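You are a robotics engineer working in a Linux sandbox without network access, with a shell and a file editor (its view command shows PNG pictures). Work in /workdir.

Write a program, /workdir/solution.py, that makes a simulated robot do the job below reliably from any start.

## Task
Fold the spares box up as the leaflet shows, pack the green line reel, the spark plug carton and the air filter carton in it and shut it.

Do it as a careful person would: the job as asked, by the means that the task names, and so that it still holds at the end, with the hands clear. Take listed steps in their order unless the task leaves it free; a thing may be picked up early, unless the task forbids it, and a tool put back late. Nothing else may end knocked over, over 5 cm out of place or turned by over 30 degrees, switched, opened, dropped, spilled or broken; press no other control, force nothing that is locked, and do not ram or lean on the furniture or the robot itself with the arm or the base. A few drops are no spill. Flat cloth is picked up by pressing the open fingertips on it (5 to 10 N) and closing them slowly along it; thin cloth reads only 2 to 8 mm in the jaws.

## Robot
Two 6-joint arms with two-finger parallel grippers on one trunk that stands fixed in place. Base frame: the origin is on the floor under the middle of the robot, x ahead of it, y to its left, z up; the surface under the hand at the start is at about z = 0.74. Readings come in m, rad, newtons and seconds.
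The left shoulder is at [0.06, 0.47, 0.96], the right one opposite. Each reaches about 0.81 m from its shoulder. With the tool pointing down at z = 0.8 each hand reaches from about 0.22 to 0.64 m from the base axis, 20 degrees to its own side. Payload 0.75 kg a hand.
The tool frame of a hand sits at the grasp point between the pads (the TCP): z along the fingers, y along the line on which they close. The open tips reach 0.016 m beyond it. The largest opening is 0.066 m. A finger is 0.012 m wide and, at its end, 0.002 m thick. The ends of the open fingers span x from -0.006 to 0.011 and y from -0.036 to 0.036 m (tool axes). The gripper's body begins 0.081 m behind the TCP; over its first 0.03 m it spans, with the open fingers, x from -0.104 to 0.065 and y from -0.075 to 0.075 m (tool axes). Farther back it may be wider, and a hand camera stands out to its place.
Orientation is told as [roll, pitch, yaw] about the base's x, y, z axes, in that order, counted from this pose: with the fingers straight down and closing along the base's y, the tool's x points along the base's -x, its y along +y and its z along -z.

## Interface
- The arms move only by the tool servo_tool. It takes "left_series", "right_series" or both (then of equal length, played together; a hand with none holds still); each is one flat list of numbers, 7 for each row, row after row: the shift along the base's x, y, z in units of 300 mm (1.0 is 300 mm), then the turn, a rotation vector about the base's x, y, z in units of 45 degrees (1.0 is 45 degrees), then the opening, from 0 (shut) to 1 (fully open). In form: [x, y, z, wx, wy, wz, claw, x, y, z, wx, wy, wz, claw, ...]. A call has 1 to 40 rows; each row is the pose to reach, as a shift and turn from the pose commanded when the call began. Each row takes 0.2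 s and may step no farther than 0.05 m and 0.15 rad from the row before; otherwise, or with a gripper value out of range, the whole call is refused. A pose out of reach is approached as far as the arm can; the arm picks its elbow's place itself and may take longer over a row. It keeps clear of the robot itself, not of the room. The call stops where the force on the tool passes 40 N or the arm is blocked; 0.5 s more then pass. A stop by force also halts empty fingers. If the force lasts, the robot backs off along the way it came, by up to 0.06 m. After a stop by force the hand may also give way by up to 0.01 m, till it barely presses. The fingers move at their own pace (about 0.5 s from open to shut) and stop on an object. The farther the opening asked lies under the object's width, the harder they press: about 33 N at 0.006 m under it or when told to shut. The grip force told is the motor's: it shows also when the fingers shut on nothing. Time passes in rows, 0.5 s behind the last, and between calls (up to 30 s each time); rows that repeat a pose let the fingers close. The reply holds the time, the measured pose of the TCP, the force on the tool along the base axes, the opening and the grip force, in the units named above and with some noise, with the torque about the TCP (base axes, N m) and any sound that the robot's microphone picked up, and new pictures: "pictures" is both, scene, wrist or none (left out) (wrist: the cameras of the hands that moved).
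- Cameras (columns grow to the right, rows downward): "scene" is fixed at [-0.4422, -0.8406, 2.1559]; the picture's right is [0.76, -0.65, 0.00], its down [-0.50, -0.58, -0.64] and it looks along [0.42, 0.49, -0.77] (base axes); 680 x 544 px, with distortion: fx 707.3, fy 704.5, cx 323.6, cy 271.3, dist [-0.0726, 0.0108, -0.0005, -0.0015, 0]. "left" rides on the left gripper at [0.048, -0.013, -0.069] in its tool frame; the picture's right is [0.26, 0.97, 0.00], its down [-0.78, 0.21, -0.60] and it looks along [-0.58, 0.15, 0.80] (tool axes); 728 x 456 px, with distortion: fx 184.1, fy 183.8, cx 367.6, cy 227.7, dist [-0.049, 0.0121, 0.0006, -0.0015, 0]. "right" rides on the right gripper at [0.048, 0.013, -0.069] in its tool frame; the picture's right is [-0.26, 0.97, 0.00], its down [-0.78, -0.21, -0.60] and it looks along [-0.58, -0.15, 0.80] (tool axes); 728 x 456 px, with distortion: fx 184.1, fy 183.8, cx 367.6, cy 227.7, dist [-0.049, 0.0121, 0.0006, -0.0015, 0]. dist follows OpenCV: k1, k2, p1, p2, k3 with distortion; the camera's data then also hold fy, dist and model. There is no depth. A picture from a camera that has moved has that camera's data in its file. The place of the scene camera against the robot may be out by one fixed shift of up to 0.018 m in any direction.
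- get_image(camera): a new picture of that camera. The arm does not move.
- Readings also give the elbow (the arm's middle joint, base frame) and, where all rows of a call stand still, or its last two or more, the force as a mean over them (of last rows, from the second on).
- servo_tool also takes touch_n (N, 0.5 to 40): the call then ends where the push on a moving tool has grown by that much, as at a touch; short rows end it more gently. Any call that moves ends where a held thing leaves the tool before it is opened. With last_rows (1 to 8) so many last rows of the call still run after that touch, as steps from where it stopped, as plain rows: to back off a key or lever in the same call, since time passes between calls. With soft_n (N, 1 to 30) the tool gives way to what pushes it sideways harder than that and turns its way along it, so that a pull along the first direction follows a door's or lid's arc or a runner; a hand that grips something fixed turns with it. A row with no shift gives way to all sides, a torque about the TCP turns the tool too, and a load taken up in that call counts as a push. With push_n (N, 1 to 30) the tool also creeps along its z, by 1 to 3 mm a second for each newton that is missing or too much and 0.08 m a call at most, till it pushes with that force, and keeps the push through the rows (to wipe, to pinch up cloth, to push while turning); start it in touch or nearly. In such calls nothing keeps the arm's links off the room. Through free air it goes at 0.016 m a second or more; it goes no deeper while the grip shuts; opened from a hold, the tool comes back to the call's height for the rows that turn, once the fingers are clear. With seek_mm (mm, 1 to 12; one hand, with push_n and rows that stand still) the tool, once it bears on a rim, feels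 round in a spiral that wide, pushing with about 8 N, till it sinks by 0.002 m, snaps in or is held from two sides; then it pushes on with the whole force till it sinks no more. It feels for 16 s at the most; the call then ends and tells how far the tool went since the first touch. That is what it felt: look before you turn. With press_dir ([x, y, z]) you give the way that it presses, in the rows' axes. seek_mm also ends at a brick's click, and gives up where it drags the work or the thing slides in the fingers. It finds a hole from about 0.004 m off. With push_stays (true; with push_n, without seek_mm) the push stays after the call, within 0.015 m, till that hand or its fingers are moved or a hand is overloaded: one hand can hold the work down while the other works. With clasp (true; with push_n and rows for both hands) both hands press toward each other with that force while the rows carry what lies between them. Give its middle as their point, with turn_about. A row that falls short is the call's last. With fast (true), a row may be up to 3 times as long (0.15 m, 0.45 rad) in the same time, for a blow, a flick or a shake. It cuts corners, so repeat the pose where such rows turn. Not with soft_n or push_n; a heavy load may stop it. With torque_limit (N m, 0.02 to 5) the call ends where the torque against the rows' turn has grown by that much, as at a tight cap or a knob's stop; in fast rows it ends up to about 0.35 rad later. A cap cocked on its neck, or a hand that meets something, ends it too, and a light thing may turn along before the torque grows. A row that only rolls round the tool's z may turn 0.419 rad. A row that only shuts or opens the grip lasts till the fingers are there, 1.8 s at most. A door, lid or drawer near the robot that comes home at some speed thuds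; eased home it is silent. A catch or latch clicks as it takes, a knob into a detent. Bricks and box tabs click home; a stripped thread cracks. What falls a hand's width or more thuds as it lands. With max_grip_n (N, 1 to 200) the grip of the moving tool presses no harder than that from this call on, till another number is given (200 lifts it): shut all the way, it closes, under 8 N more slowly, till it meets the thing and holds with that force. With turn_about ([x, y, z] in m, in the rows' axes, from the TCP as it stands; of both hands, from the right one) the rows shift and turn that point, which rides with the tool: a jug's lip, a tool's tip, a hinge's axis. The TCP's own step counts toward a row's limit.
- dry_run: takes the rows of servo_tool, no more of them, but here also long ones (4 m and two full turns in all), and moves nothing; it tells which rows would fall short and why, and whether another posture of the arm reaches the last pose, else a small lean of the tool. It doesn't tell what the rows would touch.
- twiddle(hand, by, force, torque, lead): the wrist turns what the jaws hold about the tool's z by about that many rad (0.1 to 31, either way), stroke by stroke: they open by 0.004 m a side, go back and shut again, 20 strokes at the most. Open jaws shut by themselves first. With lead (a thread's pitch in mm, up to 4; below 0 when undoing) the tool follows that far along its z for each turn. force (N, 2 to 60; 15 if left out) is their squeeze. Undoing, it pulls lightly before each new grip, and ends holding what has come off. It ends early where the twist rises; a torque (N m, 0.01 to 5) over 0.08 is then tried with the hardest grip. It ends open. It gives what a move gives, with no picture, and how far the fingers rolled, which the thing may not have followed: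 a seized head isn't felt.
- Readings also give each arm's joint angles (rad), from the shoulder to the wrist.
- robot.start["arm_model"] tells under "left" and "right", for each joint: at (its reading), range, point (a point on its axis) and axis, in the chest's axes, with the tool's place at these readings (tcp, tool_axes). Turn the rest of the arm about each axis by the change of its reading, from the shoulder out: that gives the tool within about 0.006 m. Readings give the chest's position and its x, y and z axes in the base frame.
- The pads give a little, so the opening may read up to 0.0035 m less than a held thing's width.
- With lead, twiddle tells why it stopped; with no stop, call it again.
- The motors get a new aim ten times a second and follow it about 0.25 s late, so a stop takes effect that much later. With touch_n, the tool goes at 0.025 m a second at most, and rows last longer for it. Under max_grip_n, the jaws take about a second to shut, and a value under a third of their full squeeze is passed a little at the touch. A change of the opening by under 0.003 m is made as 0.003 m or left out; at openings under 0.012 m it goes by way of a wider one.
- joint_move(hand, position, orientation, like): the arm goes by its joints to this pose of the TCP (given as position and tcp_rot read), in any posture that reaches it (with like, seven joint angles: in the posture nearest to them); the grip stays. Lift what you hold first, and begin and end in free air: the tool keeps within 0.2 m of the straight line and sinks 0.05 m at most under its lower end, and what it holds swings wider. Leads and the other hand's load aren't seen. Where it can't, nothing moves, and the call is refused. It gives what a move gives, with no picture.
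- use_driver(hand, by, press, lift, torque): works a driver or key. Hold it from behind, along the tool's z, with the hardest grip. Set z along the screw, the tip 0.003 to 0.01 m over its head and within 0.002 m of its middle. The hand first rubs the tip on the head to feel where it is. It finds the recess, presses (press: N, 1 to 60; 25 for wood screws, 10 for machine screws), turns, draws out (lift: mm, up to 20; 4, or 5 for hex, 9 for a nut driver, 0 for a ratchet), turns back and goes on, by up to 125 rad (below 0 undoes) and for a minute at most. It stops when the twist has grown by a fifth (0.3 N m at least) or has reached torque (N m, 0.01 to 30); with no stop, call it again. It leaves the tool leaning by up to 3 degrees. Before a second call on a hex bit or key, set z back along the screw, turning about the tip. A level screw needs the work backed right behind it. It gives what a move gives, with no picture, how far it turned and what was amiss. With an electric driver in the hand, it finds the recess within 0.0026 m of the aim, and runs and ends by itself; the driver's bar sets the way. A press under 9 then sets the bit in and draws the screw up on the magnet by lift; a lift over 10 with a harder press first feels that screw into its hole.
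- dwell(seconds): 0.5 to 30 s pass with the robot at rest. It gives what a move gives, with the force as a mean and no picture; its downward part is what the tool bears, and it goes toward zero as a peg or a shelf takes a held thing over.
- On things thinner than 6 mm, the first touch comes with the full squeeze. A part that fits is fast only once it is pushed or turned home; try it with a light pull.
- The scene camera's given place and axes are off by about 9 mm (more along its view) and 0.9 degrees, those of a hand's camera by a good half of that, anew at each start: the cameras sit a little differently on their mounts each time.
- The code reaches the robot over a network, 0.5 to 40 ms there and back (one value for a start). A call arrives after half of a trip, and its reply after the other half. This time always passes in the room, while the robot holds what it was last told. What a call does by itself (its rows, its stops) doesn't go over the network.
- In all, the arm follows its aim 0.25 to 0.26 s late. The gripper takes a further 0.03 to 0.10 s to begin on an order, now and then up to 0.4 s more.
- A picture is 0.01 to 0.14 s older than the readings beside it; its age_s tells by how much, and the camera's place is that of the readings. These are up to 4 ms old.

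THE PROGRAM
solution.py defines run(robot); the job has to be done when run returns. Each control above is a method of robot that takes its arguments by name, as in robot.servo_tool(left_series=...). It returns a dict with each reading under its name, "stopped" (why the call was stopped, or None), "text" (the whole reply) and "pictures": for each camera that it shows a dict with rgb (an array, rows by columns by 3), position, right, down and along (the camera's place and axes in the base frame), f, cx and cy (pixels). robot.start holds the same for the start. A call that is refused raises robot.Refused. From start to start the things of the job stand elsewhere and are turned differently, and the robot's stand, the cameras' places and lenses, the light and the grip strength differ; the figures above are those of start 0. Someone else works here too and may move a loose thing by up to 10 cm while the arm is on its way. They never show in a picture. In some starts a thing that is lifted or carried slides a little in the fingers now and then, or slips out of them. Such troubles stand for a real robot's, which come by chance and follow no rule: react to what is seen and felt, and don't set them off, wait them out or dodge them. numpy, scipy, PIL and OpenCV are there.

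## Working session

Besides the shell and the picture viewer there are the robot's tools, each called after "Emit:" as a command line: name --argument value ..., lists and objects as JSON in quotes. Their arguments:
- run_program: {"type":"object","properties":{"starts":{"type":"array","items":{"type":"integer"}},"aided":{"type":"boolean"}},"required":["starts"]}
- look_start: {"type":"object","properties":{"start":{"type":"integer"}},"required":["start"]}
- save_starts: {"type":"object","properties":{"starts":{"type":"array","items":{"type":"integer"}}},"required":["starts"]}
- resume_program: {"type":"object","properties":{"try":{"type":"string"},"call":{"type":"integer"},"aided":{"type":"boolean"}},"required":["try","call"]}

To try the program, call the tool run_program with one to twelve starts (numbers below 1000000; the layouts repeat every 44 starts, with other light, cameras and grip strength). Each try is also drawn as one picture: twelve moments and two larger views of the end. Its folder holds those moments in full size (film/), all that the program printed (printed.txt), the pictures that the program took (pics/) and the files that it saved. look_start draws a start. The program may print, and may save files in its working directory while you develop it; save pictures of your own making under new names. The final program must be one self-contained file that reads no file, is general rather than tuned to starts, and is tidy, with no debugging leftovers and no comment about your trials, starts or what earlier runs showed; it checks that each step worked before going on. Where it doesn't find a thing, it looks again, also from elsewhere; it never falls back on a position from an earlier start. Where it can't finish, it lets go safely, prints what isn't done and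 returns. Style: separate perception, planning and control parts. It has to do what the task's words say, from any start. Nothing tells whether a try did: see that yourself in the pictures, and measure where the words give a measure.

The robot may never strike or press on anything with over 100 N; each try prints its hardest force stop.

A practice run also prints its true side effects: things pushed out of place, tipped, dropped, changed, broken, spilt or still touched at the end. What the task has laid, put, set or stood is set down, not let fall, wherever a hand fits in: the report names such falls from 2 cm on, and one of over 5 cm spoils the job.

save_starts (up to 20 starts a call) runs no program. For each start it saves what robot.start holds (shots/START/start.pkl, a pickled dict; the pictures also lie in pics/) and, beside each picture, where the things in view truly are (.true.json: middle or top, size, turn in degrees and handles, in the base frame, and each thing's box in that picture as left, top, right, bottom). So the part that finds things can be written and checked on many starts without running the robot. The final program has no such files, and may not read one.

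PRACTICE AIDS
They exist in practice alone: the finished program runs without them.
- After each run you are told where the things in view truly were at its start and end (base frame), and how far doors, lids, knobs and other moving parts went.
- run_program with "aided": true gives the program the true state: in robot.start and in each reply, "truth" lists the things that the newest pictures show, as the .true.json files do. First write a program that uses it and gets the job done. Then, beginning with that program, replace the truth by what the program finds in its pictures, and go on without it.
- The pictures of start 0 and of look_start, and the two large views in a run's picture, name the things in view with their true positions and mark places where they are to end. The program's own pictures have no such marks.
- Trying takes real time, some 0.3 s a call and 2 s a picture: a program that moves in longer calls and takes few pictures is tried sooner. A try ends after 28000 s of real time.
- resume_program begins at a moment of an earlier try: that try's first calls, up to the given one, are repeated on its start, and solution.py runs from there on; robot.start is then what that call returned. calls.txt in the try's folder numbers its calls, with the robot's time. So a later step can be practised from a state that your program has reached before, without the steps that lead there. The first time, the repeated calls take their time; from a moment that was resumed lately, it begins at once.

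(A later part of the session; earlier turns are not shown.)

```bash
cd /workdir; ls; cat mk.sh; wc -l src/* x/*
```

```text
__pycache__
mk.sh
pics
rect.py
runs
shots
solution.py
src
start0
summ.py
t1.py
t2.py
t3.py
t4.py
t5.py
tools.py
tri.py
v
x
#!/bin/bash
cd /workdir; cat src/geom.py src/percep.py src/kin.py src/arm.py x/base2.py "$@" > solution.py; python3 -m py_compile solution.py
   54 src/arm.py
   90 src/geom.py
   41 src/kin.py
  146 src/percep.py
   55 x/base.py
   94 x/base2.py
   21 x/e1.py
   21 x/e2.py
   15 x/e3.py
   16 x/e4.py
   19 x/e5.py
  572 total
```

```bash
cd /workdir; cat src/geom.py src/kin.py src/arm.py x/base2.py x/e4.py
```

```text
import numpy as np
import cv2
from scipy.spatial.transform import Rotation

MM = 1e-3
UP = np.array([0., 0., 1.])


def vec(*values):
    return np.array(values, float)


def unit(v):
    return v / np.linalg.norm(v)


def rot(rotvec):
    return cv2.Rodrigues(np.asarray(rotvec, float))[0]


def rotvec(matrix):
    return Rotation.from_matrix(matrix).as_rotvec()


def frame(rotation=np.eye(3), origin=(0, 0, 0)):
    out = np.eye(4)
    out[:3, :3], out[:3, 3] = rotation, origin
    return out


def apply(transform, points):
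    return np.asarray(points, float) @ transform[:3, :3].T + transform[:3, 3]


def inverse(transform):
    return frame(transform[:3, :3].T, -transform[:3, :3].T @ transform[:3, 3])


def turn_about(point, rotation_vector):
    rotation = rot(rotation_vector)
    return frame(rotation, point - rotation @ point)


# The blank, in mm: x across, y towards the front wall, z up from the card's mid-plane.
CARD = 2.7


def both_halves(half):
    return half + [(-x, y) for x, y in reversed(half)]


def blank_panels():
    """name -> (parent, point on the crease, direction away from the crease, outline)."""
    panels = {
        'base': (None, None, None, both_halves([(81.5, -71.6), (81.5, 71.6)])),
        'front': ('base', (0, 71.6), (0, 1), both_halves([(83, 71.6), (83, 115.5), (79, 115.5), (79, 116.5)])),
        'top': ('front', (0, 116.5), (0, 1), both_halves([(79, 116.5), (79, 123.5)])),
        'inner': ('top', (0, 123.5), (0, 1), both_halves(
            [(79, 123.5), (76.5, 165), (62, 165), (60.5, 168), (30.5, 168), (29, 165)])),
        'back': ('base', (0, -71.6), (0, -1), both_halves([(83, -116.5), (83, -71.6)])),
        'lid': ('back', (0, -116.5), (0, -1), both_halves([(79, -249.5), (79, -243), (77, -243), (77, -116.5)])),
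        'flap': ('lid', (0, -249.5), (0, -1), both_halves([(61.5, -286.3), (73, -249.5)])),
    }
    for s in (1, -1):
        def mirror(points):
            return [(s * x, y) for x, y in points][::s]
        panels['side', s] = ('base', (s * 81.5, 0), (s, 0), mirror(
            [(81.5, -68.3), (127, -68.3), (127, 68.3), (81.5, 68.3)]))
        panels['front ear', s] = (('side', s), (0, 68.3), (0, 1), mirror(
            [(85, 68.3), (126, 68.3), (126, 106), (116, 126.3), (85, 126.3)]))
        panels['back ear', s] = (('side', s), (0, -68.3), (0, -1), mirror(
            [(85, -120.3), (116, -120.3), (126, -100), (126, -68.3), (85, -68.3)]))
        panels['wing', s] = ('lid', (s * 77, 0), (s, 0), mirror(
            [(77, -243), (115, -228), (115, -162), (107.5, -147), (98.5, -135), (88, -126), (77, -122)]))
    return panels


PANELS = blank_panels()


def panel_frames(angles):
    """Each panel's flat coordinates -> box frame (m), for crease angles in degrees."""
    frames = {}
    for name, (parent, point, away, _) in PANELS.items():
        if parent is None:
            frames[name] = np.eye(4)
        else:
            axis = vec(away[1], -away[0], 0) * np.radians(angles.get(name, 0))
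            frames[name] = frames[parent] @ turn_about(vec(*point, 0) * MM, axis)
    return frames


class Kinematics:
    """One arm's six turning joints, from the model that the robot tells."""

    USED = [0, 1, 3, 4, 5, 6]

    def __init__(self, model, chest):
        self.home = np.array(model['at'], float)[self.USED]
        self.limits = np.array(model['range'], float)[self.USED]
        self.points = apply(chest, np.array(model['point'], float)[self.USED])
        self.axes = np.array([chest[:3, :3] @ unit(np.array(model['axis'][i], float)) for i in self.USED])
        u, _, vt = np.linalg.svd(np.array(model['tool_axes'], float).T)
        self.tool = chest @ frame(u @ vt, model['tcp'])

    def chain(self, q):
        """The tool's pose, and each joint's point and axis."""
        place, points, axes = np.eye(4), [], []
        for point, axis, change in zip(self.points, self.axes, q - self.home):
            points.append(apply(place, point))
            axes.append(place[:3, :3] @ axis)
            place = place @ turn_about(point, axis * change)
        return place @ self.tool, np.array(points), np.array(axes)

    def forward(self, q):
        return self.chain(q)[0]

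    def jacobian(self, q):
        pose, points, axes = self.chain(q)
        return pose, np.r_[np.cross(axes, pose[:3, 3] - points).T, axes.T]

    def solve(self, target, q):
        """Joint angles near q for the pose, and the distance by which they miss it."""
        for _ in range(40):
            pose, jacobian = self.jacobian(q)
            error = np.r_[target[:3, 3] - pose[:3, 3], rotvec(target[:3, :3] @ pose[:3, :3].T)]
            if np.abs(error).max() < 1e-5:
                break
            step = np.linalg.solve(jacobian.T @ jacobian + 1e-5 * np.eye(6), jacobian.T @ error)
            q = np.clip(q + step / max(1., np.abs(step).max() / 0.4), *self.limits.T)
        return q, np.linalg.norm(error[:3]) + 0.1 * np.linalg.norm(error[3:])


TOOL_DOWN = np.diag([-1., 1., -1.])
FULL_OPENING = 0.066


def between(a, b, share):
    turn = rotvec(b[:3, :3] @ a[:3, :3].T)
    return frame(rot(turn * share) @ a[:3, :3], a[:3, 3] + (b[:3, 3] - a[:3, 3]) * share)


def gap(a, b):
    return np.linalg.norm(b[:3, 3] - a[:3, 3]), np.linalg.norm(rotvec(b[:3, :3] @ a[:3, :3].T))


class Arm:
    """Turns wanted poses into commands that make up for the joints' friction and sag."""

    SLACK = vec(5, 10.5, 8, 3.3, 2.6, 6.3) * 1e-3

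    def __init__(self, name, start):
        self.name = name
        chest = frame(np.array(start['chest axes'], float).T, start['chest position'])
        self.kin = Kinematics(start['arm_model'][name], chest)
        self.read(start)
        self.command, self.aim = self.pose.copy(), self.q.copy()
        self.heading, self.sag = np.zeros(6), vec(0, -10, -4, 0, 0, 0) * 1e-3
        self.opening = min(self.width, FULL_OPENING)

    def read(self, reply):
        turn = Rotation.from_euler('xyz', reply[self.name + '_tcp_rot']).as_matrix()
        self.pose = frame(turn @ TOOL_DOWN, reply[self.name + '_position'])
        self.q = self.kin.solve(self.pose, np.array(reply[self.name + '_joint angles'])[self.kin.USED])[0]
        self.width = reply[self.name + '_width']
        self.force = np.array(reply[self.name + '_contact_force'])

    def rows(self, joints, openings):
        """For each wanted posture: the pose to command, the opening, the posture and the joints' headings."""
        out, last, heading = [], self.aim, self.heading
        for q, opening in zip(joints, openings):
            heading = np.clip(heading + (q - last) / 1.5e-3, -1, 1)
            out.append((self.kin.forward(q + self.sag + self.SLACK * heading), opening, q, heading))
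            last = q
        return out

    def learn_sag(self, before):
        """After a move through free air: joints that slid, or stuck short of their aim, tell their sag."""
        error = self.q - self.aim
        telling = ((self.q - before) * self.heading > 1.5e-3) | (error * self.heading < 0)
        self.sag -= 0.5 * telling * (np.abs(self.heading) > 0.9) * np.clip(error, -0.02, 0.02)

    def rebase(self):
        """The next rows start from where the joints are, with no direction of travel."""
        self.aim, self.heading = self.q.copy(), np.zeros(6)

import pickle
np.set_printoptions(precision=1,suppress=True,linewidth=200)
def rpy(r=0,p=0,y=0): return Rotation.from_euler('xyz',[r,p,y],degrees=True).as_matrix()@TOOL_DOWN
TIP=vec(.0025,0,.016)
CAMFIX={'right':vec(-5.3,-1.6,-2)*MM,'left':vec(0,0,0)*MM}
class Rig:
    def __init__(s,robot,sync=True):
        s.r=robot; s.last=robot.start; s.n=0; s.log=[]
        s.arm={h:Arm(h,robot.start) for h in('left','right')}
        s.E={h:np.eye(4) for h in s.arm}; s.ang={}
        for h in s.arm:
            s.took(robot.joint_move(hand=h,position=robot.start[h+'_position'],orientation=robot.start[h+'_tcp_rot'],like=robot.start[h+'_joint angles']))
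        s.box=None; s.update()
    def __getstate__(s): return {k:v for k,v in s.__dict__.items() if k not in('r','log')}
    def update(s):
        for x in s.last.get('truth') or []:
            if x['name']=='spares box': s.box=frame(rot([0,0,np.radians(x['yaw']-180)]),[*x['centre'][:2],.7414]); s.tb=x
            if 'now' in x:
                n=x['name'][11:]; sg=1 if n.startswith('left') else -1 if n.startswith('right') else 0
                n={'front wall':'front','wall top':'top','inner wall':'inner','back wall':'back','lid flap':'flap','lid wing':'wing'}.get(n.split(' ',1)[1] if sg else n,n.split(' ',1)[1] if sg else n)
                s.ang[(n,sg) if sg else n]=x['now']
    def took(s,r):
        s.last=r; s.n+=1
        for a in s.arm.values(): a.read(r)
        if r.get('pictures'): s.log.append((s.n,r)); s.update()
        if 'sound' in r: print('   SOUND',s.n,r['sound'])
        return r
    def true(s,h): return s.arm[h].pose@s.E[h]
    def inbox(s,h): return inverse(s.box)@s.true(h)
    def P(s,p,R,w=0,finger=0):
        """pose (world) with finger tip at box point p (mm); R in box axes"""
        R=s.box[:3,:3]@R
        return frame(R,apply(s.box,vec(*p)*MM)-R@(TIP+vec(0,finger*w*MM/2,0))),w*MM
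    def go(s,left=None,right=None,step=0.03,turn=0.11,pics='none',free=False,**kw):
        rows={}
        for h,way in(('left',left),('right',right)):
            if way is None: continue
            a=s.arm[h]; T=a.kin.forward(a.aim); w=a.opening; q=a.aim; Q=[];W=[]
            for T2,w2 in way:
                T2=T if T2 is None else T2@inverse(s.E[h]); w2=w if w2 is None else w2
                d,r=gap(T,T2); n=max(1,int(np.ceil(d/step)),int(np.ceil(r/turn)))
                for i in range(1,n+1):
                    q,miss=a.kin.solve(between(T,T2,i/n),q)
                    if miss>.002 and i==n: print('   IK miss',h,round(miss,3))
                    Q.append(q); W.append(w+(w2-w)*i/n)
                T,w=T2,w2
            rows[h]=a.rows(Q,W)
        n=max(len(r) for r in rows.values())
        for r in rows.values(): r+= [r[-1]]*(n-len(r))
        for k in range(0,n,40):
            args={}
            for h,r in rows.items():
                C=s.arm[h].command
                args[h+'_series']=[float(x) for T,w,_,_ in r[k:k+40] for x in(*((T[:3,3]-C[:3,3])/0.3),*(rotvec(T[:3,:3]@C[:3,:3].T)/(np.pi/4)),np.clip(w/FULL_OPENING,0,1))]
            before={h:s.arm[h].q.copy() for h in rows}
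            s.took(s.r.servo_tool(pictures=pics if k+40>=n else 'none',**args,**kw))
            st=s.last['stopped']
            for h,r in rows.items():
                a=s.arm[h]; r=r[k:k+40]; C=a.command
                if st:
                    i=min(len(r),int(st.split('row ')[1].split()[0].strip(':,')))-1
                    a.opening,a.heading=r[i][1],r[i][3]; a.aim=a.q.copy()
                    if 'measured one' in st: a.command=a.pose.copy()
                    else:
                        A0=r[i-1][0] if i else C; B=r[i][0]; d=B[:3,3]-A0[:3,3]
                        a.command=between(A0,B,(a.pose[:3,3]-A0[:3,3])@d/max(d@d,1e-9))
                else:
                    a.command,a.opening,a.aim,a.heading=r[-1]
                    if free: a.learn_sag(before[h])
            if st:
                if 'as much as was asked' not in st: print('   STOP',s.n,st[:110])
                break
        return s.last
    def settle(s,h,T,w=None,pics='none',n=2):
        a=s.arm[h]; s.go(**{h:[(T,w)]},free=True)
        for i in range(n):
            d,r=gap(s.true(h),T)
            if d<.0008 and r<.008: break
            a.rebase(); s.go(**{h:[(T,w)]},free=True)
    def pic(s,c):
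        r=s.r.get_image(camera=c); s.n+=1; s.log.append((s.n,r)); l=s.last; s.last=r; s.update(); s.last=l; return r['pictures'][c]
    def calib(s,h):
        v=View(s.pic(h)); a=s.arm[h]; mount=frame(np.eye(3),CAMFIX[h])@inverse(a.pose)@v.pose
        def E(x): return s.E[h]@frame(rot(x[3:]*.04),x[:3]*.008)
        f=fit_box(v,lambda x:(inverse(a.pose@E(x)@mount)@s.box,s.ang),6)
        s.E[h]=E(f['x']); print(s.n,'calib',h,s.E[h][:3,3]*1000,np.degrees(rotvec(s.E[h][:3,:3])),f['support'],'%.2f'%f['rms'])
    def show(s,h,tag=''):
        a=s.arm[h]; T=s.inbox(h); t=[apply(T,TIP+vec(0,f*a.width/2,0))*1000 for f in(1,-1)]
        print(s.n,tag,h[0],'tips',t[0],t[1] if a.width>.002 else '','err',s.box[:3,:3].T@(a.pose-a.kin.forward(a.aim))[:3,3]*1000,'F',s.box[:3,:3].T@a.force)
    def angles(s,tag=''):
        print('  ',s.n,tag,'box',s.tb['centre'],s.tb['yaw'],s.tb['tilt'],' '.join('%s=%.0f'%(k if isinstance(k,str) else k[0]+'+-'[k[1]<0],v) for k,v in s.ang.items() if abs(v)>.6))
    def save(s,name=None):
        pickle.dump(s.log,open('log.pkl','wb'))
CAMFIX['right']=vec(-5.3,-1.6,0)*MM
def run(robot):
    g=Rig(robot); h='right'
    g.go(left=[(frame(rpy(),(.3,.3,1.0)),None)],right=[g.P((-100,0,70),rpy(0,0,90),64)],free=True)
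    g.calib(h)
    R=lambda t: rot([0,np.radians(t),0])@rpy(0,0,90)
    g.settle(h,*g.P((-133,0,12),R(-6),64,1)); g.calib(h); g.settle(h,*g.P((-133,0,12),R(-6),64,1)); g.show(h)
    g.go(right=[g.P((-133,0,-6),R(-6),64,1)],step=.004,pics='wrist'); g.show(h,'down')
    g.go(right=[g.P((-124,0,-6),R(-6),64,1)],step=.004,pics='wrist'); g.show(h,'push'); g.angles()
    b=g.box
    for t,w in ((-4,64),(-2,61),(0,58),(3,55),(8,52),(14,47),(20,40),(20,30),(20,20),(20,10),(20,0)):
        g.box=b
        g.go(right=[g.P((-63-min(64-w,9),0,-5),R(t),w,-1)]*2,pics='wrist'); g.show(h,'tilt%d'%t); g.angles()
    g.go(right=[g.P((-72,0,-4.5),R(20),62,-1)]*2,pics='both'); g.angles()
    g.go(right=[g.P((-72,0,70),R(20),62,-1)],pics='both'); g.angles()
    g.save()
```

```bash
cd /workdir; cat runs/011_start4/printed.txt | head -60; cat runs/011_start4/calls.txt | cut -c1-300 | head -30; python3 -c "
import pickle
L=pickle.load(open('runs/011_start4/log.pkl','rb'))
for n,r in L[:6]:
    print(n, r.get('text','')[:1500]); print('---')
"; cat tools.py; cat src/percep.py
```

```text
4 calib right [ 3.5 -1.4 -2.8] [ 0.8  0.3 -4.3] 141 0.37
8 calib right [ 2.4 -0.4 -1.7] [ 1.   0.2 -4.5] 135 0.31
11  r tips [-135.9   -4.5   30.3] [-70.1  -2.4  34.9] err [-1.5 -3.3 17.2] F [1.7 1.8 0.4]
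12 down r tips [-136.    -4.6   30.2] [-70.2  -2.4  34.8] err [-1.6 -3.4 35.1] F [ 1.4  1.  -0.8]
13 push r tips [-129.1   -3.5   29.8] [-63.3  -1.3  34.2] err [-3.7 -2.3 34.6] F [-2.3 -2.9  1.8]
   13  box [0.344, -0.099, 0.741] -167.0 0 
14 tilt-4 r tips [-130.4   -4.    26.2] [-64.4  -2.1  28.3] err [-2.1 -2.9 34.5] F [-2.1 -3.4  1. ]
   14  box [0.344, -0.099, 0.741] -167.0 0 
15 tilt-2 r tips [-129.5   -4.    28.8] [-68.5  -2.5  28.8] err [-2.2 -3.  34.8] F [-4.3 -2.5  0.6]
   15  box [0.344, -0.099, 0.741] -167.0 0 
16 tilt0 r tips [-129.8   -4.8   30.7] [-71.8  -3.4  28.6] err [-2.4 -3.9 34.6] F [-3.  -2.3  1.4]
   16  box [0.344, -0.099, 0.741] -167.0 0 
17 tilt3 r tips [-128.6   -4.5   33. ] [-73.8  -3.6  28.3] err [-1.3 -3.7 34.1] F [-3.4 -3.3  1. ]
   17  box [0.344, -0.099, 0.741] -167.0 0 
18 tilt8 r tips [-123.9   -4.2   35.4] [-72.6  -3.8  26.8] err [-0.2 -3.6 32.3] F [-4.2 -2.9  1.1]
   18  box [0.344, -0.099, 0.741] -167.0 0 
19 tilt14 r tips [-117.5   -5.1   38.2] [-72.2  -5.4  25.5] err [ 0.3 -4.7 30.9] F [-3.1 -3.6  0.8]
   19  box [0.344, -0.099, 0.741] -167.0 0 
20 tilt20 r tips [-109.9   -4.9   39.9] [-72.7  -5.6  25.2] err [-0.1 -4.6 30.3] F [-4.6 -2.8  0.9]
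   20  box [0.344, -0.099, 0.741] -167.0 0 
21 tilt20 r tips [-102.3   -5.    35.8] [-74.5  -5.4  24.6] err [-1.9 -4.5 29.6] F [-3.9 -3.3  1.9]
   21  box [0.344, -0.099, 0.741] -167.0 0 
22 tilt20 r tips [-94.1  -5.6  31.8] [-75.5  -5.8  24.4] err [-3.  -5.  29.2] F [-3.3 -2.8  1.5]
   22  box [0.344, -0.099, 0.741] -167.0 0 
23 tilt20 r tips [-84.6  -4.2  29. ] [-75.4  -4.3  25.3] err [-3.  -3.5 30.1] F [-4.5 -3.3  1.1]
   23  box [0.344, -0.099, 0.741] -167.0 0 
24 tilt20 r tips [-75.1  -5.3  24.8]  err [-2.7 -4.6 29.4] F [-4.5 -3.3  1.2]
   24  box [0.344, -0.099, 0.741] -167.0 0 
   25  box [0.344, -0.099, 0.741] -167.0 0 
   26  box [0.344, -0.099, 0.741] -167.0 0 
1 0.8 s joint_move
2 1.5 s joint_move
3 5.5 s servo_tool
4 5.5 s get_image
5 6.4 s servo_tool
6 7.2 s servo_tool
7 7.9 s servo_tool
8 7.9 s get_image
9 8.6 s servo_tool
10 9.4 s servo_tool
11 10.1 s servo_tool
12 10.8 s servo_tool
13 11.9 s servo_tool
14 12.8 s servo_tool
15 13.8 s servo_tool
16 14.7 s servo_tool
17 15.6 s servo_tool
18 16.7 s servo_tool
19 17.7 s servo_tool
20 18.6 s servo_tool
21 19.5 s servo_tool
22 20.5 s servo_tool
23 21.4 s servo_tool
24 22.3 s servo_tool
25 23.4 s servo_tool
26 24.6 s servo_tool
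4 taken
---
8 taken
---
12 t: 10.8
left_position: [0.2988, 0.3034, 0.9971]
left_tcp_rot: [0.004, -0.002, -0.003]
left_contact_force: [1.9, -2.2, 0.1]
left_ft_torque: [0.03, 0.02, 0.06]
left_width: 0.066
left_grasp_force: 0.1
left_joint angles: [0.611, -0.197, 0.0, 2.0, -0.003, 1.339, 0.607]
left_elbow: [0.06, 0.47, 1.266]
right_position: [0.2418, -0.121, 0.7881]
right_tcp_rot: [-0.052, 0.005, 1.752]
right_contact_force: [1.1, 1.3, -0.8]
right_ft_torque: [-0.07, 0.02, 0.05]
right_width: 0.066
right_grasp_force: 0.0
right_joint angles: [1.114, 0.442, 0.0, 1.943, -0.068, 0.733, -0.59]
right_elbow: [0.14, -0.3069, 1.206]
right hand out of reach, approached as far as the arm can: row 1 (row 1: the arm would meet the robot's body; short by 0.009 m and 0.017 rad)
right joints allow a turn about the tool's z of: [0.175, 0.0]
chest position: [-0.0001, -0.0001, 0.9599]
chest axes: [[1.0, 0.0, 0.0], [0.0, 1.0, 0.0], [0.0, 0.0, 1.0]]
---
13 t: 11.9
left_position: [0.2988, 0.3035, 0.997]
left_tcp_rot: [0.004, -0.002, -0.003]
left_contact_force: [1.7, -1.6, 0.1]
left_ft_torque: [0.05, 0.03, 0.08]
left_width: 0.066
left_grasp_force: 0.0
left_joint angles: [0.611, -0.197, 0.0, 2.0, -0.003, 1.339, 0.607]
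left_elbow: [0.06, 0.47, 1.266]
right_position: [0.2483, -0.1184, 0.7876]
right_tcp_rot: [-0.05, 0.001, 1.754]
right_contact_force: [-1.6, -3.3, 1.8]
right_ft_torque: [-0.03, -0.01, -0.05]
right_width: 0.066
right_grasp_force: 0.1
right_joint angles: [1.1, 0.456, 0.0, 1.922, -0.061, 0.738, -0.611]
right_elbow: [0.144, -0.3051, 1.203]
right joints allow a turn about the tool's z of: [3.665, -2.443]
chest position: [-0.0001, -0.0001, 0.9599]
chest axes: [[1.0, 0.0, 0.0], [0.0, 1.0, 0.0], [0.0, 0.0, 1.0]]
---
14 t: 12.8
left_position: [0.299, 0.3033, 0.9968]
left_tcp_rot: [0.004, -0.002, -0.003]
left_contact_force: [1.8, -1.9, 0.8]
left_ft_torque: [0.05, 0.03, 0.07]
left_width: 0.066
left_grasp_force: 0.1
left_joint angles: [0.611, -0.197, 0.0, 2.002, -0.003, 1.339, 0.607]
left_elbow: [0.0591, 0.47, 1.2661]
right_position: [0.2478, -0.1191, 0.7829]
right_tcp_rot: [-0.016, 0.007, 1.747]
right_contact_force: [-1.3, -3.8, 1.0]
right_ft_torque: [0.02, -0.02, -0.01]
right_width: 0.066
right_grasp_force: 0.1
right_joint angles: [1.087, 0.475, 0.0, 1.906, -0.024, 0.757, -0.644]
right_elbow: [0.148, -0.3019, 1.2001]
right joints allow a turn about the tool's z of: [3.665, -2.269]
chest position: [-0.0001, -0.0001, 0.9599]
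chest axes: [[1.0, 0.0, 0.0], [0.0, 1.0, 0.0], [0.0, 0.0, 1.0]]
---
15 t: 13.8
left_position: [0.299, 0.3033, 0.9968]
left_tcp_rot: [0.004, -0.002, -0.003]
left_contact_force: [1.7, -2.0, 0.4]
left_ft_torque: [0.01, 0.03, 0.0]
left_width: 0.066
left_grasp_force: 0.0
left_joint angles: [0.611, -0.199, 0.0, 2.002, -0.003, 1.339, 0.607]
left_elbow: [0.0591, 0.47, 1.2661]
right_position: [0.2467, -0.1195, 0.7844]
right_tcp_rot: [0.016, 0.012, 1.745]
right_contact_force: [-3.6, -3.4, 0.6]
right_ft_torque: [0.05, -0.04, -0.01]
right_width: 0.061
right_grasp_force: 0.0
right_joint angles: [1.079, 0.48, 0.0, 1.887, 0.007, 0.794, -0.674]
right_elbow: [0.1499, -0.3011, 1.1992]
right joints allow a turn about the tool's z of: [3.665, -2.269]
chest position: [-0.0001, -0.0001, 0.9599]
chest axes: [[1.0, 0.0, 0.0], [0.0, 1.0, 0.0], [0.0, 0.0, 1.0]]
---
import cv2, numpy as np, json, glob, pickle
def grid(ims, cols, scale=1.0):
    h=max(i.shape[0] for i in ims); w=max(i.shape[1] for i in ims)
    rows=(len(ims)+cols-1)//cols
    out=np.zeros((rows*h,cols*w,3),np.uint8)
    for k,i in enumerate(ims):
        if i.ndim==2: i=cv2.cvtColor(i,cv2.COLOR_GRAY2BGR)
        out[(k//cols)*h:(k//cols)*h+i.shape[0],(k%cols)*w:(k%cols)*w+i.shape[1]]=i
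    if scale!=1: out=cv2.resize(out,None,fx=scale,fy=scale,interpolation=cv2.INTER_AREA if scale<1 else cv2.INTER_CUBIC)
    return out
def project(cam,P):
    P=np.asarray(P,float); Rm=np.array([cam['right'],cam['down'],cam['along']],float)
    q=(P-np.array(cam['position']))@Rm.T
    x=q[...,0]/q[...,2]; y=q[...,1]/q[...,2]; k1,k2,p1,p2,k3=cam['dist']; r=x*x+y*y
    s=1+k1*r+k2*r*r+k3*r**3
    return np.stack([cam['f']*(x*s+2*p1*x*y+p2*(r+2*x*x))+cam['cx'],cam['fy']*(y*s+p1*(r+2*y*y)+2*p2*x*y)+cam['cy']],-1)
def truth(i):
    th={}
    for c in ['scene','left','right']:
        for t in json.load(open(f'shots/{i}/pics/000_{c}.true.json'))['things']: th[t['name']]=t
    return th
def start(i): return pickle.load(open(f'shots/{i}/start.pkl','rb'))
def lastrun(k=-1): return sorted(glob.glob('runs/*'))[k]
def sheet(cam,ns=None,run=None,crop=None,cols=4,scale=1,gamma=.75,flip=True):
    L=pickle.load(open((run or lastrun())+'/log.pkl','rb')); ims=[]
    for n,r in L:
        if cam in r['pictures'] and (ns is None or n in ns):
            im=r['pictures'][cam]['rgb'][...,::-1]
            if cam!='scene' and flip: im=im[::-1,::-1]
            if crop: im=im[crop[1]:crop[3],crop[0]:crop[2]]
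            im=cv2.resize((255*(im/255.)**gamma).astype(np.uint8),None,fx=scale,fy=scale,interpolation=cv2.INTER_CUBIC if scale>1 else cv2.INTER_AREA)
            cv2.putText(im,str(n),(4,18),0,.6,(0,0,255),2); ims.append(im)
    return grid(ims,min(cols,len(ims)))
def stack(*a):
    w=max(i.shape[1] for i in a); cv2.imwrite('v/a.png',np.vstack([np.pad(i,((0,0),(0,w-i.shape[1]),(0,0))) for i in a]))


class View:
    """One picture, undistorted, with colour cues."""

    def __init__(self, picture):
        self.K = np.array([[picture['f'], 0, picture['cx']], [0, picture['fy'], picture['cy']], [0, 0, 1.]])
        axes = np.array([picture['right'], picture['down'], picture['along']], float).T
        u, _, vt = np.linalg.svd(axes)
        self.pose = frame(u @ vt, picture['position'])
        self.rgb = cv2.undistort(np.ascontiguousarray(picture['rgb']), self.K, np.array(picture['dist'], float))
        self.size = self.rgb.shape[:2]
        self.colour = cv2.GaussianBlur(self.rgb.astype(np.float32), (0, 0), 0.7)

    def project(self, points):
        depth = np.maximum(points[..., 2:], 1e-3)
        return points[..., :2] / depth * self.K[[0, 1], [0, 1]] + self.K[:2, 2]

    def ray(self, pixels):
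        xy = (np.asarray(pixels, float) - self.K[:2, 2]) / self.K[[0, 1], [0, 1]]
        return np.concatenate([xy, np.ones_like(xy[..., :1])], -1)

    def sample(self, pixels, image=None):
        pixels = np.asarray(pixels, np.float32)
        return cv2.remap(self.colour if image is None else image, pixels[..., 0], pixels[..., 1], cv2.INTER_LINEAR)

    def inside(self, pixels, margin=0):
        return np.all((pixels >= margin) & (pixels < vec(*self.size[::-1]) - 1 - margin), -1)


def warmth(colour):
    """Above 0 on card, below 0 on the green table."""
    return (colour[..., 0] - colour[..., 1]) / (colour[..., 1] + 25)


def outline_samples(spacing=4.):
    """Points along every panel's outline (flat, m) with the outline's direction and panel index."""
    points, along, owner = [], [], []
    for index, (_, _, _, outline) in enumerate(PANELS.values()):
        corners = np.array(outline, float)
        for a, b in zip(corners, np.roll(corners, -1, 0)):
            count = int(np.linalg.norm(b - a) / spacing)
            for k in range(count):
                points.append([*(a + (b - a) * (k + .5) / count), 0])
                along.append([*unit(b - a), 0])
                owner.append(index)
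    return np.array(points) * MM, np.array(along), np.array(owner)


OUTLINE = outline_samples()


def fill(mask, view, polygon, value=1):
    """Draws a polygon given in camera coordinates, clipped in front of the lens."""
    near, kept = 0.012, []
    for a, b in zip(polygon, np.roll(polygon, -1, 0)):
        if a[2] >= near:
            kept.append(a)
        if (a[2] >= near) != (b[2] >= near):
            kept.append(a + (b - a) * (near - a[2]) / (b[2] - a[2]))
    if len(kept) > 2:
        cv2.fillPoly(mask, [np.round(view.project(np.array(kept)) * 8).astype(np.int32)], value, shift=3)


def card_mask(view, box_in_camera, angles):
    mask = np.zeros(view.size, np.uint8)
    for name, place in panel_frames(angles).items():
        outline = np.array(PANELS[name][3], float)
        for height in (-CARD / 2, 0, CARD / 2):
            fill(mask, view, apply(box_in_camera @ place, np.c_[outline, np.full(len(outline), height)] * MM))
    return mask


def place_points(box_in_camera, angles, points, owner):
    frames = np.array([box_in_camera @ f for f in panel_frames(angles).values()])[owner]
    return np.einsum('nij,nj->ni', frames[:, :3, :3], points) + frames[:, :3, 3]


def silhouette(view, box_in_camera, angles):
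    """Model points on the card's outer contour, with their pixels and outward image normals."""
    points, along, owner = OUTLINE
    mid = place_points(box_in_camera, angles, points, owner)
    pixels = view.project(mid)
    tangent = view.project(place_points(box_in_camera, angles, points + along * 1e-4, owner)) - pixels
    normal = tangent[:, ::-1] * (1, -1) / (np.linalg.norm(tangent, axis=1, keepdims=True) + 1e-9)
    inward = np.c_[-along[:, 1], along[:, 0], along[:, 2]]
    body = view.project(place_points(box_in_camera, angles, points + inward * 1e-3, owner)) - pixels
    normal *= -np.sign(np.sum(body * normal, 1, keepdims=True))
    lift = view.project(place_points(box_in_camera, angles, points + UP * CARD * MM / 2, owner)) - pixels
    face = np.sign(np.sum(lift * normal, 1, keepdims=True))
    points, pixels = points + face * UP * CARD * MM / 2, pixels + face * lift
    keep = view.inside(pixels, 5) & (mid[:, 2] > 0.02)
    if keep.any():
        mask = card_mask(view, box_in_camera, angles).astype(np.float32)
        keep &= view.sample(pixels[:, None] + normal[:, None] * vec(2.5, 4)[:, None], mask).max(1) < 0.3
    return points[keep], owner[keep], pixels[keep], normal[keep]


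def find_card_edges(view, pixels, normal, reach):
    """Offset along each normal of the nearest card-to-table border, and whether one was found."""
    steps = np.arange(-reach - 4, reach + 4.1, 0.5)
    colour = view.sample(pixels[:, None] + normal[:, None] * steps[:, None])
    warm, light = warmth(colour), colour[..., 1]
    red = colour[..., 0] - colour[..., 1]
    inner, outer = slice(2, -14), slice(14, -2)
    good = ((warm[:, inner] > -0.005) & (warm[:, outer] < -0.06) & (light[:, inner] > 45) & (light[:, outer] > 35)
            & (colour[:, inner, 0] > 1.12 * colour[:, inner, 2]))
    middle = (red[:, inner] + red[:, outer]) / 2
    before, after = red[:, 8:-8] - middle, red[:, 9:-7] - middle
    good &= (before >= 0) & (after < 0)
    offset = steps[8:-8] + 0.5 * before / np.maximum(before - after, 1e-3)
    best = np.argmin(np.where(good, np.abs(offset), 1e3), 1)
    rows = np.arange(len(best))
    return offset[rows, best], good[rows, best]


def robust_step(residual, jacobian, scale, prior_residual):
    """One reweighted Gauss-Newton step; parameters are in units of their prior spread."""
    weight = np.ones(len(residual))
    for _ in range(6):
        normal = (jacobian.T * weight) @ jacobian / scale ** 2 + np.eye(jacobian.shape[1])
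        step = np.linalg.solve(normal, (jacobian.T * weight) @ residual / scale ** 2 - prior_residual)
        weight = 1 / (1 + ((residual - jacobian @ step) / (0.6 * scale)) ** 2) ** 1.5
    return step, np.linalg.inv(normal)


def fit_box(view, model, count, reaches=(24, 16, 10, 6, 4, 3, 2)):
    """Fits model(parameters) -> (box in camera, crease angles) to the card's contour in the picture."""
    x = np.zeros(count)
    for reach in reaches:
        box, angles = model(x)
        points, owner, pixels, normal = silhouette(view, box, angles)
        if len(points) < 8:
            return None
        offset, found = find_card_edges(view, pixels, normal, reach)
        points, owner, pixels, normal, offset = (a[found] for a in (points, owner, pixels, normal, offset))
        if len(points) < 8:
            return None
        start = view.project(place_points(box, angles, points, owner))
        jacobian = np.stack([np.sum((view.project(place_points(*model(x + d), points, owner)) - start) * normal, 1)
                             for d in np.eye(count) * 1e-3], 1) / 1e-3
        step, spread = robust_step(offset, jacobian, max(1., reach / 3), x)
        x = x + step
    misfit = np.abs(offset - jacobian @ step)
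    return dict(x=x, spread=spread, support=int((misfit < 1).sum()), rms=float(np.sqrt(np.mean(misfit ** 2))),
                pixels=pixels + normal * offset[:, None], owner=owner[misfit < 1])
```

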